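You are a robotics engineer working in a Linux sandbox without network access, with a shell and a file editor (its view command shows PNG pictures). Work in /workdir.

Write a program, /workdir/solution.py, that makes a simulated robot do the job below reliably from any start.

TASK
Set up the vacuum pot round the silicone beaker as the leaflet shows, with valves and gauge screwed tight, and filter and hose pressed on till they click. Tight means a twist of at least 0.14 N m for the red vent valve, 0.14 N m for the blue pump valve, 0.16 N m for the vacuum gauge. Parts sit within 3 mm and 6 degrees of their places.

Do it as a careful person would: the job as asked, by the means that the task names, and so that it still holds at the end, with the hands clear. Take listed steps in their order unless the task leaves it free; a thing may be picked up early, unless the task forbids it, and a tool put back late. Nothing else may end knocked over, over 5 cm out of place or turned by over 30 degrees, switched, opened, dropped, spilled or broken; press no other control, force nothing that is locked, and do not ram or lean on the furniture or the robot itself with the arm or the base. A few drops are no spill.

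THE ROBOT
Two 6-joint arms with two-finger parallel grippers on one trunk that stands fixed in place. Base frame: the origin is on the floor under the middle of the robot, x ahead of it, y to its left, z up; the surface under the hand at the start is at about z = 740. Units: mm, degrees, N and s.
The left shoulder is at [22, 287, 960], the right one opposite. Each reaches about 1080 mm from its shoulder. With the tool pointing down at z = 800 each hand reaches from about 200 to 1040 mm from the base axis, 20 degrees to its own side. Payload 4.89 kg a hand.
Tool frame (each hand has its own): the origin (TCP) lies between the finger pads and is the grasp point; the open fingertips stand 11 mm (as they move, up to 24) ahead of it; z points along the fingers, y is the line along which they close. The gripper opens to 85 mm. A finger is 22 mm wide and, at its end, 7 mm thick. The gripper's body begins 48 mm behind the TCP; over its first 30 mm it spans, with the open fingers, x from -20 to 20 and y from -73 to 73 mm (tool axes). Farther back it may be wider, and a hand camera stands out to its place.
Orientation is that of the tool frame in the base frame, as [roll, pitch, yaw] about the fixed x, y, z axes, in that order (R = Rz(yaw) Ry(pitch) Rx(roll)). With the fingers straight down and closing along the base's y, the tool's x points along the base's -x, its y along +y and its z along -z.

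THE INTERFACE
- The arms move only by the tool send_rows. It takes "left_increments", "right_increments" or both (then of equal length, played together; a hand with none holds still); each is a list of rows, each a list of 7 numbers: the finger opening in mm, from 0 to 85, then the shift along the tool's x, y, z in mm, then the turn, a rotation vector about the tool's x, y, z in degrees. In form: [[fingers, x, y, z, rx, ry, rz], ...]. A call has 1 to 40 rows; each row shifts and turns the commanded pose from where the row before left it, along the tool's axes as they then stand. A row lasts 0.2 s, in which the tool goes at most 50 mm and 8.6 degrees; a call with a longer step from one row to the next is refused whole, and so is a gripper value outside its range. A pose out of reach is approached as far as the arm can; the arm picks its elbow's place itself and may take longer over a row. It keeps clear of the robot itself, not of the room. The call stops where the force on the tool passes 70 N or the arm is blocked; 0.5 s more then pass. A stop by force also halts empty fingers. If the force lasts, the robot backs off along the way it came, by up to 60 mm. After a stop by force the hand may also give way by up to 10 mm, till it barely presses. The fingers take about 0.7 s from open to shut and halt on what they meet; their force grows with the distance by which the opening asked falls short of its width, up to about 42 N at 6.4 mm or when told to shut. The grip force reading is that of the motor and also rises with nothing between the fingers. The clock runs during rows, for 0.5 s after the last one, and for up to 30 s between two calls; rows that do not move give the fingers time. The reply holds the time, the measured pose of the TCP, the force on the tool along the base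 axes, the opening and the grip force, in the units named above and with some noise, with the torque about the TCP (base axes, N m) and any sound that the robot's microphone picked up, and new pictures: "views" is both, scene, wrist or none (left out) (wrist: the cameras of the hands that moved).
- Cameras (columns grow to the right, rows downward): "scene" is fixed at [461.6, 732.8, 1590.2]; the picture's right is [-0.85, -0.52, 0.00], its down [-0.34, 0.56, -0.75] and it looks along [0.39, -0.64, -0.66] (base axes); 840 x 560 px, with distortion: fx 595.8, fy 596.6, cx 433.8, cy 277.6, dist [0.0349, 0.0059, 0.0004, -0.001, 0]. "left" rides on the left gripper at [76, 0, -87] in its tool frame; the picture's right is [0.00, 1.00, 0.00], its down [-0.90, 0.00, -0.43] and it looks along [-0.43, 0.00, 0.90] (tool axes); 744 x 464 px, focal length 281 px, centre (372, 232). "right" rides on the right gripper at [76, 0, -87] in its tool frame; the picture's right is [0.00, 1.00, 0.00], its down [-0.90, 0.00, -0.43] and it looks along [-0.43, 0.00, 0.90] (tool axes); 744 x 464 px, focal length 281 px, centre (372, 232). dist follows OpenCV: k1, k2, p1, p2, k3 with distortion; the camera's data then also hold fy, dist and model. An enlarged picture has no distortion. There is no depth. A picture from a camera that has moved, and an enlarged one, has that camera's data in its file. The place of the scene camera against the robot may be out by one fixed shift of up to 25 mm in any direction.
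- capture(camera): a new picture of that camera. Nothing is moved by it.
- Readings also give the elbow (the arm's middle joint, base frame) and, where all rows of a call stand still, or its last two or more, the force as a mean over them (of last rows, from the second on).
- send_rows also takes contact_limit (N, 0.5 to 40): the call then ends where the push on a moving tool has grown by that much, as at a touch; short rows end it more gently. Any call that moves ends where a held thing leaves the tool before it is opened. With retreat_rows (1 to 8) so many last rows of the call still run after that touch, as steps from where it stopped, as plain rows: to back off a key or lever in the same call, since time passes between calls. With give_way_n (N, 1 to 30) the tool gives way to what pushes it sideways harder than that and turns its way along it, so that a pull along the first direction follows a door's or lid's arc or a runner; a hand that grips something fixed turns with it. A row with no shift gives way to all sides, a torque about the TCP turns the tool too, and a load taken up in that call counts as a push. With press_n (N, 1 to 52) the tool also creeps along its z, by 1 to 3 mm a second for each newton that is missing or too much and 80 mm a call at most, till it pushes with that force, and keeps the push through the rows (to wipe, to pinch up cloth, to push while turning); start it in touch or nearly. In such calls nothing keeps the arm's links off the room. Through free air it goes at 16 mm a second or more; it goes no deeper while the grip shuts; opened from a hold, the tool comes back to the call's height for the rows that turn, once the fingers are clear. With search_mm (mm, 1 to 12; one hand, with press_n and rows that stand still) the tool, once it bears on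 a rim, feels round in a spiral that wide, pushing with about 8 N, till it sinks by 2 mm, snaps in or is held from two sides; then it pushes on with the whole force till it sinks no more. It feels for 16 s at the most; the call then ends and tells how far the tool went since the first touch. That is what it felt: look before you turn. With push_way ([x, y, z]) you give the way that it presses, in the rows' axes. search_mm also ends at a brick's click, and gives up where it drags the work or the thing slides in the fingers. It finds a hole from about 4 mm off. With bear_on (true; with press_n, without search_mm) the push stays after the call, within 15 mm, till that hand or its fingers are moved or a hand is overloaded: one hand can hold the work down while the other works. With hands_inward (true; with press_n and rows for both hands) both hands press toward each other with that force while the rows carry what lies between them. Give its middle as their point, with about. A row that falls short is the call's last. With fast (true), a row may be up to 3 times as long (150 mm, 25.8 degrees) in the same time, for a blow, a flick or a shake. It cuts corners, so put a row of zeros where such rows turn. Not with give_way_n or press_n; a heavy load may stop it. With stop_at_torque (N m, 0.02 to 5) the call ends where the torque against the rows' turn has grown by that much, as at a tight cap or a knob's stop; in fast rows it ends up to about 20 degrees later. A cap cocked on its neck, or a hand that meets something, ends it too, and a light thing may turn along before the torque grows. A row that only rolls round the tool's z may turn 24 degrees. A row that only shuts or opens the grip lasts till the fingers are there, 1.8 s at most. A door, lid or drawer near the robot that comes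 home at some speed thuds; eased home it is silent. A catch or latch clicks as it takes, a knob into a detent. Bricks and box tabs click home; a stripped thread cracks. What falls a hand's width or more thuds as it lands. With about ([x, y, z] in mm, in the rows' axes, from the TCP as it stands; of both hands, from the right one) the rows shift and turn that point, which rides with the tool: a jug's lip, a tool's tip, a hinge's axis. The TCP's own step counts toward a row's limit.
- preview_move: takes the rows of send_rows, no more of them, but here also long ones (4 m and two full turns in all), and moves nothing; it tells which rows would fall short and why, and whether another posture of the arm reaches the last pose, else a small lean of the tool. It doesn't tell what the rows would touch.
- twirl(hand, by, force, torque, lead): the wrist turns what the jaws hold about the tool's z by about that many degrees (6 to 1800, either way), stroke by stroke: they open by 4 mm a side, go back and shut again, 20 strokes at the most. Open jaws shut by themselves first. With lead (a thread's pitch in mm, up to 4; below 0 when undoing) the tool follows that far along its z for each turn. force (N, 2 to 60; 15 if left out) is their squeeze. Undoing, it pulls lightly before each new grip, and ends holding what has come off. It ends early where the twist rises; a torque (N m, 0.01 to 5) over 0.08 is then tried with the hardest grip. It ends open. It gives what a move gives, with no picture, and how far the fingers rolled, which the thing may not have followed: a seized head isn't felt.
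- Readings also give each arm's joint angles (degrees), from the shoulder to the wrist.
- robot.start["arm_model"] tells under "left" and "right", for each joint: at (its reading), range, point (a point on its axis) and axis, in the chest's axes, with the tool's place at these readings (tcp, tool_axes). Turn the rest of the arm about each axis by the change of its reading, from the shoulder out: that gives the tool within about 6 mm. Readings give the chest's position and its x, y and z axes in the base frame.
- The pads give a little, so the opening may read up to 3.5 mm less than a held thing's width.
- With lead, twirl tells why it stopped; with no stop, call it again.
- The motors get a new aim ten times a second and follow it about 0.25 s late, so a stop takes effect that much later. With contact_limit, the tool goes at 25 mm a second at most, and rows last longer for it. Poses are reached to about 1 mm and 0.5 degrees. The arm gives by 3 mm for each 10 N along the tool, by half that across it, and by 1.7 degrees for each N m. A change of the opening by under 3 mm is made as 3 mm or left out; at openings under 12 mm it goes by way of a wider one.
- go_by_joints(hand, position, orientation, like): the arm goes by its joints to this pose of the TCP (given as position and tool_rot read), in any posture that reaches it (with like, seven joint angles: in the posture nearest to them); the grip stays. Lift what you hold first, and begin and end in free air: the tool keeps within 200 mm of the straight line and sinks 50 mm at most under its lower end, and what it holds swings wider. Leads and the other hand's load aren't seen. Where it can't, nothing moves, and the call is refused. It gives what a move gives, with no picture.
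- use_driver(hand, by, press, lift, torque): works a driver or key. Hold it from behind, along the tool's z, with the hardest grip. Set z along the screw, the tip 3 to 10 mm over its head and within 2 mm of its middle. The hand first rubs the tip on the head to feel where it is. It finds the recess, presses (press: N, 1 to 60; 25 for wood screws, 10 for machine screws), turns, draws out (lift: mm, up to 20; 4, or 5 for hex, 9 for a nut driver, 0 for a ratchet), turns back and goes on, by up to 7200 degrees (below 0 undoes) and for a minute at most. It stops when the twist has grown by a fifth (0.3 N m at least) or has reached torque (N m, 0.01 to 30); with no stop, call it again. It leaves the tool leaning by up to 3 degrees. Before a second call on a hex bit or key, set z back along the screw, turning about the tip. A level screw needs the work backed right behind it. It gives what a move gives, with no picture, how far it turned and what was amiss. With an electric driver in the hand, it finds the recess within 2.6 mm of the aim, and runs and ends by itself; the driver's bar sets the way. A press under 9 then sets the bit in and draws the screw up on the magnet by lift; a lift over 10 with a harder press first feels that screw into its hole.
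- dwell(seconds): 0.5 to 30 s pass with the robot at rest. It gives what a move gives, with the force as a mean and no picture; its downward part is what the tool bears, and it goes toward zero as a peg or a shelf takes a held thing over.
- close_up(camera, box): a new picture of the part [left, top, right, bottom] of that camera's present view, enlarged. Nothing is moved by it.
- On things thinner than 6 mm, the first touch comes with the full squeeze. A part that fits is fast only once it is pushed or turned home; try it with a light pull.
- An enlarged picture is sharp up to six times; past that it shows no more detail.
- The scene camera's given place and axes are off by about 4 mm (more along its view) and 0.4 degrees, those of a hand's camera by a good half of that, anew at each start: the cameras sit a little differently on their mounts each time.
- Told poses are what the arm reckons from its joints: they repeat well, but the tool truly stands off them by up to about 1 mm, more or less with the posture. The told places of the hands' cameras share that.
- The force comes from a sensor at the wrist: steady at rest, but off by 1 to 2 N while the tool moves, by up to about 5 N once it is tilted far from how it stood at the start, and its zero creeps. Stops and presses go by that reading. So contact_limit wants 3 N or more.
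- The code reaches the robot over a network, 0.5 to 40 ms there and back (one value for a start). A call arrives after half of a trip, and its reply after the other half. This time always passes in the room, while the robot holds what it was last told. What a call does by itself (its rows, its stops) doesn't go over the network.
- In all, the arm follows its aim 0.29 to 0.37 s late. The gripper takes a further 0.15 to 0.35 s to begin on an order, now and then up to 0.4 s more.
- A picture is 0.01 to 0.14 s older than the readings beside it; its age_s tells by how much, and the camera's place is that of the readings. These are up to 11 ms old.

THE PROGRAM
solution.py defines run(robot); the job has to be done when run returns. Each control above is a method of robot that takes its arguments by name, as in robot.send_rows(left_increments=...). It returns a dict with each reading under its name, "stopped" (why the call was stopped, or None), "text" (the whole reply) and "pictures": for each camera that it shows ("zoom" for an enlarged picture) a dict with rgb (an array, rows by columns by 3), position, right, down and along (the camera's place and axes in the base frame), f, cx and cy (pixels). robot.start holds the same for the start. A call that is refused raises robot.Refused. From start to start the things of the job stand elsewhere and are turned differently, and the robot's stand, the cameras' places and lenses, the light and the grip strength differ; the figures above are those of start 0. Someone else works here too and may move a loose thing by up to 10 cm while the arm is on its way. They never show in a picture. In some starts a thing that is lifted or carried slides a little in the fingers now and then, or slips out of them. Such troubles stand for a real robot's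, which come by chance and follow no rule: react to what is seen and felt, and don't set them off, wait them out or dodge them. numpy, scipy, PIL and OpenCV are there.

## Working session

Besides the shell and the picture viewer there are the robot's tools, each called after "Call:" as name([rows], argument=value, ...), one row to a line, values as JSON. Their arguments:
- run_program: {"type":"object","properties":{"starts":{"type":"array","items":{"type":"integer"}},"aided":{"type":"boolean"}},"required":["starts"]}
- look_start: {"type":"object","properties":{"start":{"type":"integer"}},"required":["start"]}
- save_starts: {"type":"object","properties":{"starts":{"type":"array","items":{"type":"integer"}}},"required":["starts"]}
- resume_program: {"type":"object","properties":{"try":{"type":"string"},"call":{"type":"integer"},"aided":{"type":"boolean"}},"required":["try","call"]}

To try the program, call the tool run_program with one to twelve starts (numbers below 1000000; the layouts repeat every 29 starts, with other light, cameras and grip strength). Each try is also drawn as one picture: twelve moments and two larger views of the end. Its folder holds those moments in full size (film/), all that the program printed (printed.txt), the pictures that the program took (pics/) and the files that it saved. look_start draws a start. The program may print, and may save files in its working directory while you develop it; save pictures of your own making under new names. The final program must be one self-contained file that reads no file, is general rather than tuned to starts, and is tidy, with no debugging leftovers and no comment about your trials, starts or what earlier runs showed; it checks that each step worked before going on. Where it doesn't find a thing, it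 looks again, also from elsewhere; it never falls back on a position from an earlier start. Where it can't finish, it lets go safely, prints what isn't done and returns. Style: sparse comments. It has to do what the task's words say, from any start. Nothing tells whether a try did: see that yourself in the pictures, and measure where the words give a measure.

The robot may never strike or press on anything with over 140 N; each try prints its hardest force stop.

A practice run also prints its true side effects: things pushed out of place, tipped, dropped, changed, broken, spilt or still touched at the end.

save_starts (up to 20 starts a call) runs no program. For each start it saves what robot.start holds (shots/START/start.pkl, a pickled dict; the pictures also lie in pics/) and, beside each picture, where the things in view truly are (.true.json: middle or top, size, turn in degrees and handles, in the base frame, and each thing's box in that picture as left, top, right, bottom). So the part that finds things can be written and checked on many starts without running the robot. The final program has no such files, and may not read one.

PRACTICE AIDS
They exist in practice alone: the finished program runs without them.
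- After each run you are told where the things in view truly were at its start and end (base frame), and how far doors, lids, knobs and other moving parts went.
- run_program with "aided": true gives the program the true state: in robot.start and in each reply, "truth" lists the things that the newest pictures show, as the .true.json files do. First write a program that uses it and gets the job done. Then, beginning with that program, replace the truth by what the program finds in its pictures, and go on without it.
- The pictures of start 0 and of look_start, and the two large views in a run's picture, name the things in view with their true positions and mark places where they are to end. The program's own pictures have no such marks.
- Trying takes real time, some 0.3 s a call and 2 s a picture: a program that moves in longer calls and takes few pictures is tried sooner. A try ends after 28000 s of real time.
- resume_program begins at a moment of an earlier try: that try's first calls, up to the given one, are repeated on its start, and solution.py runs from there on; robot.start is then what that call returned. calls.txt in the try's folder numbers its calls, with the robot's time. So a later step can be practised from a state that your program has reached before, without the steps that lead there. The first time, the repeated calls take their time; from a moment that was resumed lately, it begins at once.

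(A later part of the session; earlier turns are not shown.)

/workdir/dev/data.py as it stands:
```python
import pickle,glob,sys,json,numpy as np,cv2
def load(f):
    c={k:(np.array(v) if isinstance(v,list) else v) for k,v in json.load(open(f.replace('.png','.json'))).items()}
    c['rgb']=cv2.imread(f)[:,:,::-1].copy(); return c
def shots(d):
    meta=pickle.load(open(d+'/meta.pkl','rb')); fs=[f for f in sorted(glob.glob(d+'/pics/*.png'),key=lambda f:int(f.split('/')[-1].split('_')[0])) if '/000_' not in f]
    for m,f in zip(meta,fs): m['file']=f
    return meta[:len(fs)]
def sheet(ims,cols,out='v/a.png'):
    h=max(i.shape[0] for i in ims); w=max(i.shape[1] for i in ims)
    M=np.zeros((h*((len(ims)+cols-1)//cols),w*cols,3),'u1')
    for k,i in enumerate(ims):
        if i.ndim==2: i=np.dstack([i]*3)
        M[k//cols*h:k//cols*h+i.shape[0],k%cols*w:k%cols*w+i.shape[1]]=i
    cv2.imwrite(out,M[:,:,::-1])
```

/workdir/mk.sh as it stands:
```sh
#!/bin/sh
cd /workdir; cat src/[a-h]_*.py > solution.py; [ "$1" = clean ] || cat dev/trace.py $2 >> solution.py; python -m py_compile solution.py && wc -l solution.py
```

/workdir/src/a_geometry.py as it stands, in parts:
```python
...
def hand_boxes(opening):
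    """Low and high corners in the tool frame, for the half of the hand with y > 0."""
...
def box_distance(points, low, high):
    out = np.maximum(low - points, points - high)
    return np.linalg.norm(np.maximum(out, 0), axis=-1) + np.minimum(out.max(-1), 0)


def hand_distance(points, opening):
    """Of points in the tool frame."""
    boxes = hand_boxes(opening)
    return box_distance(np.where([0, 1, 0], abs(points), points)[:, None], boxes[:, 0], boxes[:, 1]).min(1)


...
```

```bash
cd /workdir; sed -n 330,600p src/h_job.py; cat src/f_scene.py
```

```text
    def holding(self):
        held = self.held
        return held.arm.width > held.hold.width - 4 and "left the tool" not in held.arm.reply["text"]

    def carry(self, T):
        self.go(self.held.arm, self.held.tool_for(T))
        self.check_grip()

    def lower(self, T, limit=4.5):
        """Lowers the held part towards T till it bears; tells how far above T it is then."""
        self.held.arm.line(self.held.tool_for(T), 1.2, contact_limit=limit)
        self.check_grip()
        return self.held.pose[2, 3] - T[2, 3]

    def put_down(self, goal):
        held, scene = self.held, self.scene
        self.carry(shifted(goal, LIFT * Z))
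        self.see_held(self.cameras[held.arm].look(points_round(held.name, held.pose, 12)))
        held.arm.line(held.tool_for(shifted(goal, 8 * Z)), 4, contact_limit=6)
        self.lower(shifted(goal, -5 * Z))
        scene.note(held.name, Fit(goal, SURE))
        held.arm.grip(held.hold.width + 4)  # so close, the pads keep it from rolling off
        held.arm.rest(5)
        self.let_go(held.arm, held.hold.opening)
        if held.name == "coupler":
            scene.doubt = goal[:2, 3]

    def hover(self, name, goal):
        """Brings the held part just over its seat, by sight. Returns its pose on the seat."""
        held, scene = self.held, self.scene
        arm, camera = held.arm, self.cameras[held.arm]
        for _ in range(3):
            self.carry(shifted(goal, hover_of(name) * Z))
            views = [camera.look()]
            self.see_held(views[0])
            if self.see_support(name, views):
                break
            if not self.find_stack(camera, views[0]):
                scene.stack_lost = True
                raise Trouble("the pot is gone from its place")
            cost, goal = self.planner.goal_for(arm, name, arm.pose, held.pose, held.hold.opening, *self.planner.seats(name))
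            if not np.isfinite(cost):
                raise Trouble(f"no way to put the {name} on")
        else:
            raise Trouble(f"what the {name} goes on doesn't show")
        goal = pose(goal[:3, :3], scene.seat(name))
        arm.line(held.tool_for(shifted(goal, (hover_of(name) - 10) * Z)), 5)
        if not arm.line(held.tool_for(shifted(goal, (LANDINGS[name].missed + 9) * Z)), 5, contact_limit=8):
            raise Trouble(f"the {name} has met something on its way down")
        arm.settle()
        views.append(camera.look(np.vstack([points_round(name, T, 15) for T in (held.pose, goal)])))
        self.see_held(views[1])
        self.see_support(name, views)
        return pose(goal[:3, :3], scene.seat(name))

    def touch(self, T, above, below):
        """Brings the held part over T and lowers it till it bears; tells its height over T."""
        arm, start = self.held.arm, self.held.tool_for(shifted(T, above * Z))
        clear = shifted(arm.aim, max(0, start[2, 3] - arm.aim[2, 3]) * Z)
        arm.play(np.concatenate([between(arm.aim, clear, 3, 3), between(clear, start, 3, 3)]))
        return self.lower(shifted(T, -below * Z)) - below

    def set_on(self, name, goal):
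        """Lowers the held part onto its seat, feeling round if it misses."""
        landing, goal = LANDINGS[name], self.hover(name, goal)
        sight = azimuth(goal[:3, 3] - apply(self.held.arm.pose, CAMERA_PLACE))
        along, across, missed = heading(sight), heading(sight + 90), landing.missed
        if landing.beside:
            missed = self.touch(shifted(goal, landing.beside * across), missed + 9, 6)
        below = landing.missed - landing.rest + 5 - missed
        for i, j in sorted(product(range(-3, 4), repeat=2), key=lambda step: np.hypot(step[0] + 0.1, 1.6 * step[1]))[:21]:
            if self.touch(shifted(goal, landing.spacing * (i * along + j * across)), missed + 4, below) < missed - landing.sink:
                return
        raise Trouble(f"the {name} doesn't go on")

    def push_on(self, arm):
        """Pushes the held part down its nipple, which leads it sideways."""
        home = arm.pose[2, 3] - (self.held.pose[2, 3] - self.scene.seat(self.held.name)[2])
        for limit, depth in ((10, 2), (25, 11)):
            arm.line(pose(arm.aim[:3, :3], np.r_[arm.pose[:2, 3], arm.aim[2, 3]]))
            if not arm.clicked:
                arm.line(shifted(arm.aim, (home - depth - arm.aim[2, 3]) * Z), 1.0, contact_limit=limit)

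    def put_on(self, name):
        """Takes the part from the table and leaves it on its seat."""
        scene = self.scene
        if name not in scene.poses:
            self.seek(name)
        if scene.doubt is not None:
            self.review(scene.doubt)
            scene.doubt = None
        plan = self.planner.bring(name)
        self.take(name, plan)
        if not plan.final:
            self.put_down(plan.goal)
            self.planner.failed.pop()
            raise Moved(f"the {name} now lies where it is easier to take")
        arm, held = plan.arm, self.held
        self.set_on(name, plan.goal)
        if name in PUSH_FITS:
            self.push_on(arm)
            self.clicked[name] = arm.clicked
        scene.note(name, Fit(upright(scene.seat(name) + LANDINGS[name].rest * Z, azimuth(held.pose[:3, 0])), SURE))
        scene.built.append(name)
        self.let_go(arm, held.hold.opening)
        if name not in (*TWISTS, *PUSH_FITS):
            self.look_over(arm, name)

    def look_over(self, arm, name):
        scene, camera = self.scene, self.cameras[arm]
        views = [camera.look()]
        if self.look_down(arm, scene.seat(name) + (height_of(name) + 190) * Z, arm.aim):
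            views.append(camera.look(points_round("pot", shifted(scene.poses["pot"], 90 * Z), 10)))
        self.inspect(name, views)

    def press(self, name):
        """Pushes the part home with the shut fingertips."""
        top = height_of(name) * Z

        def tool_at(lean):
            R = leaning(0, lean)
            return pose(R, top - R @ [-8 * (lean > 0), 0, fingertip(0)])

        arm, (tool,) = self.planner.stroke(name, tool_at, 0, [1])
        arm.opening = 0.0
        self.go(arm, backed(shifted(tool, self.scene.poses[name][:3, 3]), SHORT_STANDOFF))
        if not self.see_support(name, [self.cameras[arm].look()]):
            raise Trouble(f"what the {name} sits on doesn't show")
        tool = shifted(tool, self.scene.poses[name][:3, 3])
        arm.line(shifted(tool, 8 * Z), 8)
        arm.sounds = ""
        met_nothing = arm.line(shifted(tool, -18 * Z), 1.0, contact_limit=38)
        arm.play(np.concatenate([between(arm.aim, shifted(tool, 8 * Z), 8, 3), between(shifted(tool, 8 * Z), backed(tool, SHORT_STANDOFF), 8, 3)]))
        self.clicked[name] = arm.clicked
        if met_nothing and not arm.clicked:
            self.scene.built.remove(name)
            self.scene.forget(name)
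            raise Trouble(f"the {name} has come off")
        if not arm.clicked:
            arm.opening = 85.0
            self.look_over(arm, name)
            raise Trouble(f"the {name} hasn't clicked")

    def screw(self, name):
        """Turns the part down, stroke by stroke, till the wrist feels the twist asked for."""
        scene, hold = self.scene, STANDING_HOLDS[name]
        arm, tools = self.planner.stroke(name, lambda lean: pinch(leaning(0, lean), hold.at * Z, hold.floor, hold.width),
                                         hold.opening, [31, 25, 19, 13, 7])
        arm.opening, views = hold.opening, []
        for tool in tools[[min(22, len(tools) - 1), 0]]:
            self.go(arm, backed(shifted(tool, scene.poses[name][:3, 3]), SHORT_STANDOFF))
            views.append(self.cameras[arm].look(points_round(name, scene.poses[name], 35)))
        self.inspect(name, views)
        foot, span = scene.poses[name][:3, 3], SWING * (len(tools) - 1)
        tools = shifted(tools, foot)
        self.reach(arm, tools[0])
        for turned in range(0, 2000, span):
            arm.rest()
            zero = arm.reading("wrist_torque")[2]
            if abs(arm.grip(0) - hold.width) > 3:
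                self.let_go(arm, hold.opening, SHORT_STANDOFF)
                scene.built.remove(name)
                scene.forget(name)
                raise Trouble(f"the grip on the {name} has the wrong width")
            angles = np.array([a for a in range(0, span + 1, 2) if a % SWING == 0 or turned + a > FREE_TURN])
            if self.tighten(arm, name, foot, angles, zero):
                scene.poses[name] = upright(np.r_[foot[:2], scene.seat(name)[2]])
                return self.let_go(arm, hold.opening, SHORT_STANDOFF)
            arm.grip(hold.opening)
            reached = np.linalg.norm((tools - arm.aim)[:, :3, :3], axis=(1, 2)).argmin()
            rolls = angle_between(tools[0, :3, 2], -Z) < 1
            arm.play(np.concatenate([between(arm.aim, tools[reached], 5, SWING), tools[reached::-2 if rolls else -1], tools[:1]]))
        self.let_go(arm, hold.opening, SHORT_STANDOFF)
        raise Trouble(f"the {name} doesn't get tight")

    def tighten(self, arm, name, foot, angles, zero):
        """One stroke, bearing down so that the lid stays put; tells whether the twist has reached its aim."""
        stroke = upright(foot - np.outer(1.2 + PITCH * angles / 360, Z), -angles) @ shifted(arm.aim, -foot)
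        ran = arm.play(stroke, stop_at_torque=0.08)
        if not ran:
            arm.line(shifted(arm.aim, -2 * Z))
        for count in range(12):
            arm.rest()
            twist = arm.reading("wrist_torque")[2] - zero
            if twist >= TWISTS[name]:
                return True
            step = about(foot, -np.clip(40 * (TWISTS[name] - twist), 2, 4) * Z) @ arm.aim
            if twist < 0.08 and (ran or count > 3) or not arm.follows(np.array([arm.aim, step])) or not arm.play(step[None]):
                break
        return False

    # -------- the steps

    def recover(self):
        """Empties the hand after a mishap."""
        held, scene = self.held, self.scene
        if held and not self.holding():
            scene.doubt = scene.last_places[held.name] = held.pose[:2, 3]
            held.arm.load, self.held = NO_SPHERES, None
        elif held:
            held.arm.line(shifted(held.arm.aim, 20 * Z), 6)
            self.put_down(held.origin)
        if scene.stack_lost:
            self.seek_stack()
            scene.stack_lost = False

    def mount(self, name):
        failures = 0
        while name not in self.done:
            try:
                self.recover()
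                if name not in self.scene.built:
                    self.put_on(name)
                if name in TWISTS:
                    self.screw(name)
                elif name in PUSH_FITS and not self.clicked[name]:
                    self.press(name)
                self.done.append(name)
            except Trouble as trouble:
                print(f"{name}: {trouble}")
                failures += trouble.weight
                if failures > 12:
                    raise

    def finish(self):
        """Lets go of anything held and takes the hands away."""
        try:
            self.recover()
        except Trouble:
            if self.held:
                self.held.arm.line(shifted(self.held.arm.aim, -300 * Z), 3, contact_limit=5)
                self.let_go(self.held.arm, self.held.hold.opening)
        for arm in self.arms:
            try:
                self.park(arm)
            except Trouble:
                arm.line(backed(arm.aim, STANDOFF), 10, contact_limit=10)


def run(robot):
    job = Job(robot)
    try:
        job.survey()
        for name in SEATS:
            job.mount(name)
    except (Trouble, robot.Refused) as trouble:
        print(f"Stopped, as {trouble}. Not done: {', '.join(name for name in SEATS if name not in job.done)}.")
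    job.finish()


# ---------------------------------------------------------------- what is known of the table

class Scene:
    def __init__(self):
        self.table = None
        self.poses, self.scores = {}, {}
        self.built, self.first_places, self.last_places = [], {}, {}
        self.stack_lost, self.doubt = False, None
        self.busy, self.blue, self.large = np.zeros((3, *GRID.shape[:2]), bool)
        self.tall, self.low, self.hose = NO_SPHERES, None, None

    def things(self, without=(), least=0.0):
        return [(SHAPES[name], T) for name, T in self.poses.items() if name not in without and self.scores[name] >= least]

    def spheres(self, without=()):
        return np.vstack([self.tall] + [spheres_of(name, T) for name, T in self.poses.items() if name not in without])

    def loose(self):
        return [name for name in self.poses if name not in (*self.built, "pot")]

    def sure_of(self, name):
        return self.scores.get(name, 0) >= SURE

    def seat(self, name):
        support, place = SEATS[name]
        return apply(self.poses[support], place)

    def levels(self, name):
        """The heights at which the part may rest: the table's and, once it has been moved, the lid's and its seat's."""
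        yield self.table
        if name in self.last_places and name in SEATS and SEATS[name][0] in ("pot", *self.built):
            if "lid" in self.built:
                yield self.poses["lid"][2, 3] + SHAPES["lid"][0].b[2]
            yield self.seat(name)[2]

    def note(self, name, fit):
        """Takes a part's new pose; what is built on it goes along."""
        for rider in self.built:
            if SEATS[rider][0] == name:
                self.note(rider, Fit(fit.pose @ np.linalg.inv(self.poses[name]) @ self.poses[rider], self.scores[rider]))
        self.poses[name], self.scores[name] = fit.pose, fit.score

    def forget(self, name):
        self.last_places[name] = self.poses.pop(name)[:2, 3]
        del self.scores[name]

    def search(self, camera, view, name, level, others):
        """The best fit among the places in the view where the part may rest, each looked at closely."""
        allowed, filled = np.ones(GRID.shape[:2], bool), []
        if level == self.table:
            for solids, T in others:
                filled.append(([replace(solid, bore=solid.bore * (solid.bore > 75 > solid.b[2]), opaque=True) for solid in solids], T))
                if min(radius_of(name), max(solid.rb for solid in solids)) > 80:
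                    allowed &= distances_from(T[:3, 3]) > 100
        elif level in self.levels(name):
            allowed &= distances_from(self.poses["pot"][:3, 3]) < radius_of("pot")
        if level == self.table and radius_of(name) < 50:
            seen, wood = top_view(view, level, [])
            allowed &= (mean_within(wood, 50) > 0.3 * mean_within(seen, 50)) & (self.large == 0)
        found = best([])
        for guesses in guesses_of(view, name, level, allowed):
            centre = np.mean([middle_of(name, T) for T in guesses], 0)
            if radius_of(name) > 80 or view.sees(np.array([[*centre[:2], level + 9]]), filled, hand=False)[0]:
                around = np.vstack([points_round(name, T, 8) for T in guesses])
                fit = best_guess(camera.look(around), name, guesses, others)
                if level == self.table or radius_of(name) > 80 or self.has_room(name, fit.pose):
                    found = best([found, fit])
                if found.score >= CLEAR:
                    break
        return found

    def has_room(self, name, T):
        spheres = self.spheres([name])
        return (np.linalg.norm(spheres[:, :3] - middle_of(name, T), axis=1) - spheres[:, 3]).min() > 1.5

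    def find(self, camera, view, names):
        """Searches the view for those of the parts that haven't shown clearly yet."""
        for name in names:
            if self.scores.get(name, 0) < CLEAR:
                fit = best([])
                for level in self.levels(name):
                    if fit.score < CLEAR:
                        fit = best([fit, self.search(camera, view, name, level, self.things([name], 0.4))])
                if fit.score > max(LIKELY, self.scores.get(name, 0)):
                    self.note(name, fit)

    def resting_places(self, views, name, place, reach):
        """Fits for a part that has fallen near the place and may lean on something, the best first."""
        others, (_, *upper) = self.things([name]), self.levels(name)
        heights = np.arange(self.table + 8 if radius_of(name) > 80 else min(upper), max(upper) + 9, 8) if upper else []
        spots = np.vstack([points_of((distances_from(place) < reach) & (self.large == 0), self.table),
                           *(points_of(distances_from(self.poses["pot"][:3, 3]) < 110, height) for height in heights)])
        guesses = tumbled_guesses(views, name, spots[::1 + len(spots) // 32000], others)
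        standing = KDTree(np.vstack([spheres_of(each, self.poses[each])[:, :3] for each in ("pot", *self.built)]))
        possible = (T for T in guesses if (standing.query(spheres_of(name, T)[:, :3])[0] < 5).mean() < 0.03)
        return self.fit_fallen(views, name, islice(possible, 16))

    def fit_fallen(self, views, name, guesses):
        fits = [fit for T in guesses for fit in fit_tumbled(views, name, T, self.things([name]))]
        above = [fit for fit in fits if fit.pose[2, 3] - foot_height(name, fit.pose[:3, :3]) > self.table - 6]
        return sorted(above, key=lambda fit: -fit.score)

    def note_clutter(self, views, reach=np.inf):
        """Maps what lies on the table besides the parts, each place from the nearest view."""
        nearest = np.full(GRID.shape[:2], reach)
        for view in views:
            seen, wood = top_view(view, self.table, self.things())
            distance = np.where(seen, distances_from(view.eye), np.inf)
            self.busy = np.where(distance < nearest, ~wood, self.busy)
            self.blue = np.where(distance < nearest, paint_map(view, "blue", self.table) > 0.5, self.blue)
            nearest = np.minimum(distance, nearest)
        for name, T in self.poses.items():
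            self.busy &= distances_from(middle_of(name, T)) > radius_of(name)
        self.large, low = large_and_small(self.busy)
        self.tall = walls_round(self.large, self.table, self.poses["pot"][0, 3])
        wide = cv2.morphologyEx(np.uint8(low), cv2.MORPH_OPEN, disc(10)) > 0
        self.low = np.vstack([points_of(low, self.table + 8), points_of(wide, self.table + 19)])
        self.hose = points_of(low & self.blue, self.table + 8)

    def hose_root(self):
        """About where the hose leaves the pump."""
        points = np.vstack([self.hose, self.poses["pot"][:3, 3] + 250 * X])
        return points[points[:, 0] > points[:, 0].max() - 20].mean(0)

    def winding(self, T):
        """How far the barb of a coupler at T is turned from the way to the pump; the hose tells the sense of a half turn."""
        direct, offsets = azimuth(self.hose_root() - T[:3, 3]), self.hose - T[:3, 3]
        angle, near = wrap(azimuth(T[:3, 0]) - direct), offsets[np.linalg.norm(offsets, axis=1) < 130]
        if abs(angle) > 140 and angle * (near @ heading(direct + 90)).sum() < 0:
            return angle - np.copysign(360, angle)
        return angle

    def measure_table(self, views):
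        """Sets the table's height by how the large parts show from several places."""
        fits = [fit_resting(views, name, self.poses[name], self.things([name]), rise=4)
                for name in ("pot", "gasket", "lid", "beaker") if name in self.poses]
        self.raise_table(np.median([fit.pose[2, 3] for fit in fits]) - self.table)

    def raise_table(self, rise):
        self.table += rise
        for name, T in self.poses.items():
            if not self.built or name not in ("pot", *self.built):
                self.poses[name] = shifted(T, rise * Z)
```

```bash
cd /workdir; cat dev/trace.py dev/resume.py dev/t_plan.py dev/tr.sh dev/ed.py; ls dev
```

```text
# ---- development trace
import time as _time, traceback as _tb, pickle as _pk
np.set_printoptions(precision=1, suppress=True, linewidth=220)
_NAMES={'pot':'vacuum pot','beaker':'silicone beaker','gasket':'rubber gasket','lid':'acrylic lid','red valve':'red vent valve','blue valve':'blue pump valve','gauge':'vacuum gauge','filter':'air filter','coupler':'blue hose coupler'}
class _R:
    def __init__(s,r): s.r=r; s.start=r.start; s.Refused=r.Refused; s.n=0; s.t=0; s.truth={}; s.f=open('trace.txt','w'); s.g=open('rows.txt','w')
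    def log(s,*a): print('[%d %.0f]'%(s.n,s.t),*a,file=s.f,flush=True)
    def __getattr__(s,k):
        def call(**kw):
            r=getattr(s.r,k)(**kw); s.n+=1; s.t=r.get('clock',s.t)
            for t in r.get('truth',None) or []: s.truth[t['name']]=t
            x=[(l[:17]+' touch' if 'as much as was asked' in l else l[:110]) for l in r['text'].split('\n') if k=='send_rows' and not l.startswith(('left_','right_','clock','chest')) and 'joints allow' not in l]
            x=[l for l in x if not l.endswith('touch') or 'contact_limit' not in kw or kw['contact_limit']>5]
            if k=='send_rows':
                a='left' if 'left_increments' in kw else 'right'; R=np.array(kw[a+'_increments'])
                print(s.n,a[0],len(R),'g%.0f'%R[-1,0],R[:,1:].sum(0),'|',np.array(r[a+'_position']),np.array(r[a+'_tool_rot']),'F',np.array(r[a+'_wrist_force']),'T',r[a+'_wrist_torque'],'w',r[a+'_gripper_width'],r[a+'_grasp_force'],file=s.g,flush=True)
            if x:
                a='left' if 'left_increments' in kw else 'right'; s.log('    >',a,x,'F',np.array(r[a+'_wrist_force']),'w',r[a+'_gripper_width'])
            return r
        return call
def _d(name,T):
    t=_rob.truth.get(_NAMES[name]); m=middle_of(name,T)
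    return '%s %s yaw %.0f tilt %.1f'%(name,np.r_[m[:2],T[2,3]],azimuth(T[:3,0 if stands(T) else 2]),angle_between(T[:3,2],Z))+(' TRUE %s %s y%s t%s'%(t['centre'][:2],t['foot_top_z'][0],t['yaw'],t['tilt']) if t else '')
def _wrap(cls,name,after=None,before=None):
    f=getattr(cls,name)
    def g(self,*a,**k):
        b=before(self,*a,**k) if before else None
        try: r=f(self,*a,**k)
        except Trouble as e: _rob.log('  !!',name,e); raise
        if after: after(self,r,b,*a,**k)
        return r
    setattr(cls,name,g)
_last=[None]; _views=[]
_fs=fit_solids
def fit_solids(*a,**k):
    r=_fs(*a,**k); _last.append(r.score); return r
def _sc(n): return ' '.join('%.2f'%x for x in _last[n:])
def _n(self,*a,**k): return len(_last)
def _tool(t): return 'lean %.0f tw %.0f %s'%(angle_between(t[:3,2],-Z),azimuth(-t[:3,2]) if t[2,2]>-.999 else azimuth(-t[:3,0]),'hi' if t[2,0]>=-1e-6 else 'lo')
def _plan(self,p,b,name):
    T=self.scene.poses[name]; a=p.grasp.tool
    _rob.log('PLAN',name,'' if p.final else 'SHUNT %s'%p.goal[:3,3],p.arm.name,'%.1f'%p.cost,'w',p.grasp.hold.width,p.grasp.hold.opening,'pick',_tool(a),'place',_tool(p.goal@np.linalg.inv(T)@a),'yaw %.0f'%azimuth(p.goal[:3,0]))
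_wrap(Planner,'bring',_plan,lambda s,name:_pk.dump(s.scene.__dict__,open('scene%d.pkl'%_rob.n,'wb')))
_wrap(Planner,'stroke',lambda s,r,b,name,*a:_rob.log('STROKE',name,r[0].name,len(r[1]),_tool(r[1][0])))
def _survey(s,r,b):
    _rob.log('table %.1f'%s.scene.table,[ (c.calibrated,apply(c.mount_error,CAMERA_PLACE)-CAMERA_PLACE) for c in s.cameras.values()])
    for n,T in s.scene.poses.items(): _rob.log('  %.2f'%s.scene.scores[n],_d(n,T))
    _pk.dump(s.scene.__dict__,open('scene.pkl','wb'))
_wrap(Job,'survey',_survey)
_wrap(Job,'locate',lambda s,r,b,arm,name:_rob.log('  locate',_sc(b[0]),'by',(r-b[1])[:3,3],_d(name,r)),lambda s,arm,name:(len(_last),s.scene.poses[name]))
_wrap(Job,'take',lambda s,r,b,name,plan:_rob.log('  took %.2f'%_last[-5],'shown',_hf[0],'w',s.held.arm.width,_d(name,s.held.origin),'F',s.held.arm.reading('wrist_force')))
_hf=[None]
_wrap(Held,'fit',lambda s,r,b,v,T:_hf.__setitem__(0,'%.2f %s %.1f'%(r.score,(r.pose-T)[:3,3]@s.arm.pose[:3,:3],angle_between(r.pose[:3,2],T[:3,2]))))
_wrap(Job,'see_held',lambda s,r,b,v:_rob.log('  held',_hf[0],'' if s.held.in_hand is b else 'SLID',_d(s.held.name,s.held.pose)),lambda s,v:s.held.in_hand)
_wrap(Job,'see_support',lambda s,r,b,name,v:_rob.log('  support',r,_sc(b[0]),'by',s.scene.seat(name)-b[1],'seat',s.scene.seat(name),_d(SEATS[name][0],s.scene.poses[SEATS[name][0]])),lambda s,name,v:(len(_last),s.scene.seat(name)))
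def _low(s,r,b,T,*a):
    h=s.held; _rob.log('  lower',h.pose[:3,3]-(s.scene.seat(h.name) if SEATS[h.name][0] in s.scene.poses else 0),'F',h.arm.reading('wrist_force')-b)
_wrap(Job,'lower',_low,lambda s,*a:s.held.arm.reading('wrist_force'))
_wrap(Job,'inspect',lambda s,r,b,name,v:_rob.log('  inspect',_sc(b),'off',s.scene.poses[name][:3,3]-s.scene.seat(name),_d(name,s.scene.poses[name])),_n)
_wrap(Job,'tighten',lambda s,r,b,arm,name,foot,angles,zero:_rob.log('  stroke',_rob.n-b<5,r,'calls',_rob.n-b,'twist %.2f zero %.2f'%(arm.reading('wrist_torque')[2],zero),'F',arm.reading('wrist_force'),'w',arm.width,_d('lid',s.scene.poses['lid']).split('TRUE')[1]),lambda *a:_rob.n)
_wrap(Scene,'resting_places',lambda s,r,b,views,name,place,reach:_rob.log('  places',' '.join('%.2f%s'%(f.score,middle_of(name,f.pose).round()) for f in r[:4])),lambda s,views,name,place,reach:_pk.dump((s.__dict__,[v.call for v in views],name,place,reach,_rob.truth.get(_NAMES[name])),open('fall%d.pkl'%_rob.n,'wb')))
_wrap(Job,'seek_tumbled',lambda s,r,b,name,place,reach:_rob.log('  tumbled',reach,'%.2f'%r.score,_d(name,r.pose)))
for _k in ('way_out','review','seek','seek_stack','put_down','press','find_stack'): _wrap(Job,_k,lambda s,r,b,*a,_k=_k:_rob.log('  ok',_k,r))
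_wrap(Job,'mount',lambda s,r,b,name:_rob.log('DONE',name,'cpu %.0f'%_time.process_time()))
_po=Job.push_on
def _push(s,arm):
    _po(s,arm); _rob.log('  pushed',arm.clicked,s.held.pose[:3,3]-s.scene.seat(s.held.name),'F',arm.reading('wrist_force'))
Job.push_on=_push
_wrap(Job,'put_on'); _wrap(Job,'screw')
_wrap(Arm,'settle',lambda s,r,b:(_rob.log('    drift',(s.pose-b)[:3,3],turn_vector(s.pose[:3,:3]@b[:3,:3].T)) if length((s.pose-b)[:3,3])>3 else 0),lambda s:s.aim)
_wrap(Job,'reach',lambda s,r,b,arm,tool:length((arm.pose-tool)[:3,3])>1.2 and _rob.log('  reached',(arm.pose-tool)[:3,3]))
_lk=Camera.look
def _look(self,points=None):
    v=_lk(self,points); v.call=_rob.n; _views.append(dict(call=_rob.n,arm=self.arm.name,tool=v.tool,opening=v.opening,err=self.mount_error,tint=self.tint)); _pk.dump(_views,open('views.pkl','wb')); return v
Camera.look=_look
_run=run
def run(robot):
    global _rob
    _rob=_R(robot); _pk.dump(robot.start,open('start.pkl','wb'))
    try: _run(_rob)
    except Exception: _rob.log(_tb.format_exc()); raise
    _rob.log('END cpu %.0f'%_time.process_time())

# ---- resume: settings in /workdir/dev/resume.txt = "RUN CALL LASTPART"
def run(robot):
    global _rob
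    import os
    name,call,last=open('/workdir/dev/resume.txt').read().split()[:3]; call=int(call); d='/workdir/runs/'+name
    f=d+'/start.pkl' if os.path.exists(d+'/start.pkl') else '/workdir/shots/%s/start.pkl'%name.split('start')[1]
    first=_pk.load(open(f,'rb')); now=robot.start
    _rob=_R(robot); _rob.start=first; _rob.n=call
    job=Job(_rob)
    for arm in job.arms:
        arm.reply=now; arm.aim=arm.pose; arm.opening=min(85.,arm.width)
    job.scene.__dict__.update(_pk.load(open(d+'/scene%d.pkl'%call,'rb')))
    for v in _pk.load(open(d+'/views.pkl','rb')):
        if 'arm' in v: c=job.cameras[job.arms[v['arm']=='right']]
        else: c=job.cameras[job.arms[int(v['tool'][1,3]<100)]] if v['call']<45 else None
        if c and v['tint'] is not None: c.mount_error,c.tint,c.calibrated=v['err'],v['tint'],True
    job.done=list(job.scene.built)
    try:
        for n in SEATS:
            job.mount(n)
            if n.split()[0]==last: break
    except Exception: _rob.log(_tb.format_exc())
    job.finish(); _rob.log('END')
from lib import *
class Rob: pass
d,call,name=sys.argv[1:4]
S=Scene(); S.__dict__.update(pickle.load(open(run_dir(d)+'/scene%s.pkl'%call,'rb')))
r=Rob(); r.start=pickle.load(open(run_dir(d)+'/start.pkl','rb')); arms=[Arm(r,'left'),Arm(r,'right')]; P=Planner(S,arms); t0=time.time(); T=S.poses[name]
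def tl(t): return '%.0f@%.0f'%(angle_between(t[:3,2],-Z),azimuth(-t[:3,0]))
picks=P.picks(name,T); print(d,len(picks),['%s %.1f at%.0f o%.0f %s'%(p.arm.name[0],p.cost,p.grasp.hold.at,p.grasp.hold.opening,tl(p.grasp.tool)) for p in picks[:8]],len(P.free_spots(name)))
p=P.bring(name); a=p.grasp.tool; b=p.goal@np.linalg.inv(T)@a
print(name,'%.0f'%angle_between(T[:3,2],Z),'%.0fs'%(time.time()-t0),p.arm.name,'cost %.1f'%p.cost,p.final,p.grasp.hold,tl(a),tl(b),p.goal[:3,3],'%.0f'%angle_between(p.goal[:3,2],Z),flush=True)
#!/bin/sh
# tr.sh RUN from to
sed -n "/$2/,/${3:-^END}/p" runs/$1/trace.txt | grep -v '!! take\|!! screw\|!! mount\|ok put_down\|!! seek' | sed 's/ support True/ sup/; s/stopped in row/row/; s/(right hand): //; s/(left hand): //; s/; the commanded.*on[e]*'"'"'//; s/ tilt 0.0//; s/\.0,/,/g; s/\.0\]/]/g; s/\.0 t/ t/; s/  */ /g' | cut -c1-170 | awk '/ lower /{printf "%s",substr($0,index($0,"lower")+5,index($0," F ")-index($0,"lower")-5); n=1; next} {if(n)print ""; n=0; print}' | grep -v "stroke True False"
def sub(f,a,b,n=1):
    import glob
    f=glob.glob('/workdir/src/%s_*.py'%f)[0] if len(f)==1 else f
    s=open(f).read(); assert s.count(a)>=1,(f,a); assert n==0 or s.count(a)==1,('many',f,a); open(f,'w').write(s.replace(a,b))
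base0.py
data.py
dbg.py
drop.py
drop1.py
drop2.py
drop3.py
drop4.py
drop5.py
drop_beaker.py
drop_gasket.py
drop_gl.py
drop_lid.py
e1.py
e10.py
e11.py
e12.py
e13.py
e14.py
e15.py
e16.py
e16b.py
e17.py
e18.py
e2.py
e3.py
e4.py
e5.py
e6.py
e7.py
e8.py
e9.py
ed.py
hand.py
kin0.py
lib.py
mont.py
ortho.py
pics.py
resume.py
resume.txt
t_bk.py
t_c.py
t_cal.py
t_cal2.py
t_det.py
t_dims.py
t_drop.py
t_fallen.py
t_fing.py
t_fing2.py
t_fing3.py
t_fit.py
t_flip.py
t_h.py
t_held.py
t_hose.py
t_lid.py
t_map.py
t_noway.py
t_off.py
t_or.py
t_plan.py
t_pot.py
t_prof.py
t_pv.py
t_rev.py
t_root.py
t_seek.py
t_shade.py
t_survey.py
t_tint.py
t_tip.py
t_tumble.py
t_tumble2.py
t_tumble3.py
t_tumble4.py
t_tv.py
t_tv2.py
t_tv3.py
t_tv4.py
t_why.py
t_why2.py
t_x.py
tr.sh
trace.py
```

```bash
cd /workdir; export OMP_NUM_THREADS=1; cat dev/lib.py dev/t_prof.py dev/t_map.py; python - <<'E'
import sys; sys.path.insert(0,'dev'); from ed import sub
sub('a','''    out = np.maximum(low - points, points - high)
    return np.linalg.norm(np.maximum(out, 0), axis=-1) + np.minimum(out.max(-1), 0)
''','''    x, y, z = (np.maximum(low[..., i] - points[..., i], points[..., i] - high[..., i]) for i in range(3))
    deepest = np.maximum(np.maximum(x, y), z)
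    return np.where(deepest < 0, deepest, np.sqrt(np.maximum(x, 0) ** 2 + np.maximum(y, 0) ** 2 + np.maximum(z, 0) ** 2))
''')
sub('a','''    boxes = hand_boxes(opening)
    return box_distance(np.where([0, 1, 0], abs(points), points)[:, None], boxes[:, 0], boxes[:, 1]).min(1)
''','''    boxes, folded = np.float32(hand_boxes(opening)), np.float32([points[:, 0], abs(points[:, 1]), points[:, 2]]).T
    return box_distance(folded, boxes[:, :1], boxes[:, 1:]).min(0)
''')
E
./mk.sh; python dev/t_prof.py 046_start128 503 coupler 2>&1 | head -40
```

```text
import sys,glob,time; sys.path.insert(0,'/workdir/dev')
from data import *
for f in sorted(glob.glob('/workdir/src/[a-h]_*.py')): exec(compile(open(f).read(),f,'exec'))
np.set_printoptions(precision=2, suppress=True, linewidth=200)
NAMES={'pot':'vacuum pot','beaker':'silicone beaker','gasket':'rubber gasket','lid':'acrylic lid','red valve':'red vent valve','blue valve':'blue pump valve','gauge':'vacuum gauge','filter':'air filter','coupler':'blue hose coupler'}
def tint_of(m):
    im=load(m['file'])['rgb'].astype('f4'); return np.median(chroma(im[20:240,260:500]).reshape(-1,2),0)
def mkview(m,tint,shift=np.eye(4)): return View(load(m['file']),m['T'],m['w'],shift,tint)
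def draw(view,pts,k=1,im=None,col=(0,255,0),gain=1.):
    if im is None: im=cv2.resize(np.clip(view.rgb*gain,0,255).astype('u1'),None,fx=k,fy=k,interpolation=cv2.INTER_CUBIC)
    for p in (view.project(pts)+.5)*k-.5: cv2.circle(im,(int(p[0]*16),int(p[1]*16)),14,col,-1,cv2.LINE_AA,4)
    return im
def run_views(d):
    ms=shots(d); err={}; tint={}
    for m in ms:
        if m['label']=='fingers' and m['arm'] not in err: err[m['arm']]=mount_error_of(mkview(m,np.zeros(2)))[0]
        if m['label'][0] in 'LR' and m['arm'] not in tint: tint[m['arm']]=tint_of(m)
    for m in ms: m['view']=mkview(m,tint[m['arm']],err[m['arm']])
    return ms
def crop(view,P,half,size=400,gain=1.,pts=None):
    c=view.project(P); k=size/(2*half*view.focal/view.depth(P))
    M=np.array([[k,0,size/2-k*c[0]],[0,k,size/2-k*c[1]]])
    im=cv2.warpAffine(np.clip(view.rgb*gain,0,255).astype('u1'),M,(size,size),flags=cv2.INTER_CUBIC)
    if pts is not None:
        for p in view.project(pts)*k+M[:,2]: cv2.circle(im,(int(p[0]*16),int(p[1]*16)),16,(0,255,0),-1,cv2.LINE_AA,4)
    return im
def survey_views(d):
    ms=shots(d); err={}; tint={}; V={}
    for m in ms:
        if m['label']=='fingers': err[m['arm']]=mount_error_of(mkview(m,np.zeros(2)))[0]
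        if m['label'] in('L1','R1'): tint[m['arm']]=tint_of(m)
    for m in ms:
        if m['label'][0] in 'LR':
            v=V[m['label']]=mkview(m,tint[m['arm']],err[m['arm']]); c=load(m['file']); k=744/232
            big=cv2.resize(c['rgb'],(int(744*k),int(464*k)),interpolation=cv2.INTER_CUBIC)
            for t in ms:
                if t['label']=='tile'+m['label']:
                    z=load(t['file']); x0,y0=[int(round(b*k)) for b in t['box'][:2]]; big[y0:y0+464,x0:x0+744]=z['rgb']
            v.big=big; v.pic=c; v.args=(m['T'],m['w'],err[m['arm']],tint[m['arm']])
    return V,ms[-1]['truth']
def fake_zoom(v,P,half):
    k=744/232; u=v.project(P)+.5; h=half*v.focal/v.depth(P); x0,y0=(max(0,int((q-h)*k)) for q in u); x1,y1=(int((q+h)*k) for q in u)
    c=dict(v.pic); c.update(rgb=v.big[y0:y1,x0:x1],f=c['f']*k,cx=c['cx']*k-x0,cy=c['cy']*k-y0); return View(c,*v.args)

def mount_error_of(view):
    fit = best(fit_edges([view], pad_edges, shifted(view.tool, start), view.eye + start, [5, 5, 5, 0.3, 0.3, 0.3]) for start in 2.5 * np.array(list(product((-1, 1), repeat=3))))
    return np.linalg.inv(fit.pose) @ view.tool, fit.score
class FakeCam:
    def __init__(s,v): s.v=v; s.n=0
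    def look(s,points=None):
        if points is None: return s.v
        s.n+=1; v=s.v; k=744/232; p=(v.project(points)+.5).clip(0,[744,464]); x0,y0=((p.min(0)-8).clip(0)*k).astype(int); x1,y1=((p.max(0)+8)*k).astype(int)
        c=dict(v.pic); c.update(rgb=v.big[y0:y1,x0:x1],f=c['f']*k,cx=c['cx']*k-x0,cy=c['cy']*k-y0); return View(c,*v.args)
def run_dir(s): return sorted(glob.glob('/workdir/runs/*_start%s'%s))[-1] if '_' not in str(s) else glob.glob('/workdir/runs/%s*'%s)[0]
def pic_of(d,call):
    cs=[m['call'] for m in pickle.load(open(run_dir(d)+'/views.pkl','rb'))]
    return sorted(glob.glob(run_dir(d)+'/pics/*_zoom.png'),key=lambda f:int(f.split('/')[-1].split('_')[0]))[cs.index(call)-len(cs)]
def view_of(d,call):
    m=[m for m in pickle.load(open(run_dir(d)+'/views.pkl','rb')) if m['call']==call][0]
    return View(load(pic_of(d,call)),m['tool'],m['opening'],m['err'],m['tint'])
from lib import *
import cProfile,pstats
class Rob: pass
d,call,name=sys.argv[1:4]
S=Scene(); S.__dict__.update(pickle.load(open(run_dir(d)+'/scene%s.pkl'%call,'rb')))
r=Rob(); r.start=pickle.load(open(run_dir(d)+'/start.pkl','rb')); arms=[Arm(r,'left'),Arm(r,'right')]; P=Planner(S,arms)
cProfile.run('p=P.bring(name)','/tmp/prof'); pstats.Stats('/tmp/prof').sort_stats('cumtime').print_stats(18)
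from lib import *
d,call,name=sys.argv[1:4]
class R: start=pickle.load(open(run_dir(d)+'/start.pkl','rb'))
S=Scene(); S.__dict__.update(pickle.load(open(run_dir(d)+'/scene%s.pkl'%call,'rb')))
if len(sys.argv)>4: S.note_clutter([view_of(d,int(sys.argv[4]))],300)
arms=[Arm(R,'left'),Arm(R,'right')]; P=Planner(S,arms); T=S.poses[name]; c=middle_of(name,T); k=1.3
px=lambda p:(int(400-k*(p[1]-c[1])),int(400-k*(p[0]-c[0])))
im=np.zeros((800,800,3),'u1')
for g in GRID[S.busy]: cv2.circle(im,px(g),1,(90,90,90),-1)
for g in S.low: cv2.circle(im,px(g),1,(0,200,255),-1)
for g in S.spheres(): cv2.circle(im,px(g),int(k*g[3]),(255,100,0),1)
cv2.imwrite('v/b.png',im)
print(T,S.scores); ps=P.picks(name,T)
for p in ps[:14]: t=p.grasp.tool; print(p.arm.name,'%.1f'%p.cost,p.grasp.hold,'lean %.0f tw %.0f'%(angle_between(t[:3,2],-Z),azimuth(-t[:3,2])),'clutter %.1f'%P.clutter_cost(t,p.grasp.hold.opening))
2100 solution.py
Sat Dec 26 14:40:41 2026    /tmp/prof

         3250465 function calls (3250457 primitive calls) in 51.834 seconds

   Ordered by: cumulative time
   List reduced from 221 to 18 due to restriction <18>

   ncalls  tottime  percall  cumtime  percall filename:lineno(function)
        1    0.000    0.000   51.837   51.837 {built-in method builtins.exec}
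        1    0.000    0.000   51.836   51.836 <string>:1(<module>)
        1    0.002    0.002   51.836   51.836 /workdir/src/g_plan.py:230(bring)
       73    0.006    0.000   48.989    0.671 /workdir/src/g_plan.py:177(move)
      560    0.032    0.000   48.982    0.087 /workdir/src/g_plan.py:130(goal_for)
     1604   16.362    0.010   47.946    0.030 /workdir/src/c_arm.py:73(clearance)
       50    0.005    0.000   47.057    0.941 /workdir/src/g_plan.py:145(leads_hose)
       36    0.042    0.001   46.748    1.299 /workdir/src/c_arm.py:182(route)
      741    0.236    0.000   45.658    0.062 /workdir/src/c_arm.py:189(leg)
   201287   17.738    0.000   17.738    0.000 {method 'reduce' of 'numpy.ufunc' objects}
    14042    2.136    0.000    4.870    0.000 /workdir/src/a_geometry.py:164(segment_distance)
      399    0.027    0.000    3.035    0.008 /workdir/src/g_plan.py:99(effort)
        9    0.015    0.002    2.560    0.284 /workdir/src/g_plan.py:116(picks)
     5258    0.693    0.000    2.453    0.000 /workdir/src/c_arm.py:49(solve)
     9088    0.222    0.000    2.337    0.000 /workdir/src/a_geometry.py:147(hand_distance)
     9340    0.862    0.000    1.676    0.000 /workdir/src/a_geometry.py:141(box_distance)
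    53137    0.083    0.000    1.409    0.000 {method 'min' of 'numpy.ndarray' objects}
```

```bash
cd /workdir; export OMP_NUM_THREADS=1; python - <<'E'
import sys; sys.path.insert(0,'dev'); from ed import sub
sub('a','''from scipy.spatial import KDTree
''','''from scipy.spatial import KDTree
from scipy.spatial.distance import cdist
''')
sub('a','''    d, v = (b - a)[:, None], points - a[:, None]
    t = np.clip((v * d).sum(-1) / (d * d).sum(-1), 0, 1)
    return np.linalg.norm(v - t[..., None] * d, axis=-1)
''','''    d, v = (b - a)[:, :, None], np.swapaxes(points, -1, -2) - a[:, :, None]
    t = np.clip((v * d).sum(1) / (d * d).sum(1), 0, 1)
    return np.sqrt(((v - t[:, None] * d) ** 2).sum(1))
''')
sub('c','''            local = (centres - tool[:3, 3]) @ tool[:3, :3]
            near = np.linalg.norm(local, axis=1) - radii < 230
            tall = centres[:, 2] + radii > links[:, 2].min() - 110
            if near.any():
                gap[i] = min(gap[i], (hand_distance(local[near], opening) - radii[near]).min())
                if len(load):
                    apart = np.linalg.norm(local[near, None] - load[:, :3], axis=2) - load[:, 3]
                    gap[i] = min(gap[i], (apart.min(1) - radii[near]).min())
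''','''            near = cdist(tool[None, :3, 3], centres)[0] - radii < 230
            tall = centres[:, 2] + radii > links[:, 2].min() - 110
            if near.any():
                local = (centres[near] - tool[:3, 3]) @ tool[:3, :3]
                apart = np.vstack([hand_distance(local, opening), cdist(load[:, :3], local) - load[:, 3:]])
                gap[i] = min(gap[i], (apart.min(0) - radii[near]).min())
''')
E
./mk.sh; python dev/t_prof.py 046_start128 503 coupler 2>&1 | head -24;  python dev/t_plan.py 046_start128 503 coupler
```

```text
2099 solution.py
Sat Dec 26 14:41:10 2026    /tmp/prof

         3388886 function calls (3388878 primitive calls) in 12.546 seconds

   Ordered by: cumulative time
   List reduced from 237 to 18 due to restriction <18>

   ncalls  tottime  percall  cumtime  percall filename:lineno(function)
        1    0.000    0.000   12.547   12.547 {built-in method builtins.exec}
        1    0.000    0.000   12.547   12.547 <string>:1(<module>)
        1    0.001    0.001   12.547   12.547 /workdir/src/g_plan.py:230(bring)
       73    0.003    0.000   10.894    0.149 /workdir/src/g_plan.py:177(move)
      560    0.020    0.000   10.890    0.019 /workdir/src/g_plan.py:130(goal_for)
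     1604    2.050    0.001    9.720    0.006 /workdir/src/c_arm.py:73(clearance)
       50    0.003    0.000    9.562    0.191 /workdir/src/g_plan.py:145(leads_hose)
       36    0.021    0.001    9.313    0.259 /workdir/src/c_arm.py:180(route)
      741    0.074    0.000    8.701    0.012 /workdir/src/c_arm.py:187(leg)
    14042    1.438    0.000    2.618    0.000 /workdir/src/a_geometry.py:165(segment_distance)
     5258    0.501    0.000    1.903    0.000 /workdir/src/c_arm.py:49(solve)
      399    0.016    0.000    1.871    0.005 /workdir/src/g_plan.py:99(effort)
    17568    1.718    0.000    1.718    0.000 {built-in method scipy.spatial._distance_pybind.cdist_euclidean}
     9088    0.109    0.000    1.527    0.000 /workdir/src/a_geometry.py:148(hand_distance)
   181535    1.486    0.000    1.486    0.000 {method 'reduce' of 'numpy.ufunc' objects}
046_start128 4 ['r 2.0 at10 o32 45@9', 'r 2.7 at10 o32 30@9', 'r 3.4 at10 o26 45@9', 'r 3.7 at10 o26 30@9'] 8
coupler 90 12s right cost 11.8 False Hold(at=10.3, floor=2.5, width=18.7, opening=32, squeeze=0.0) 45@9 45@54 [ 747.54 -142.21  886.64] 90
```

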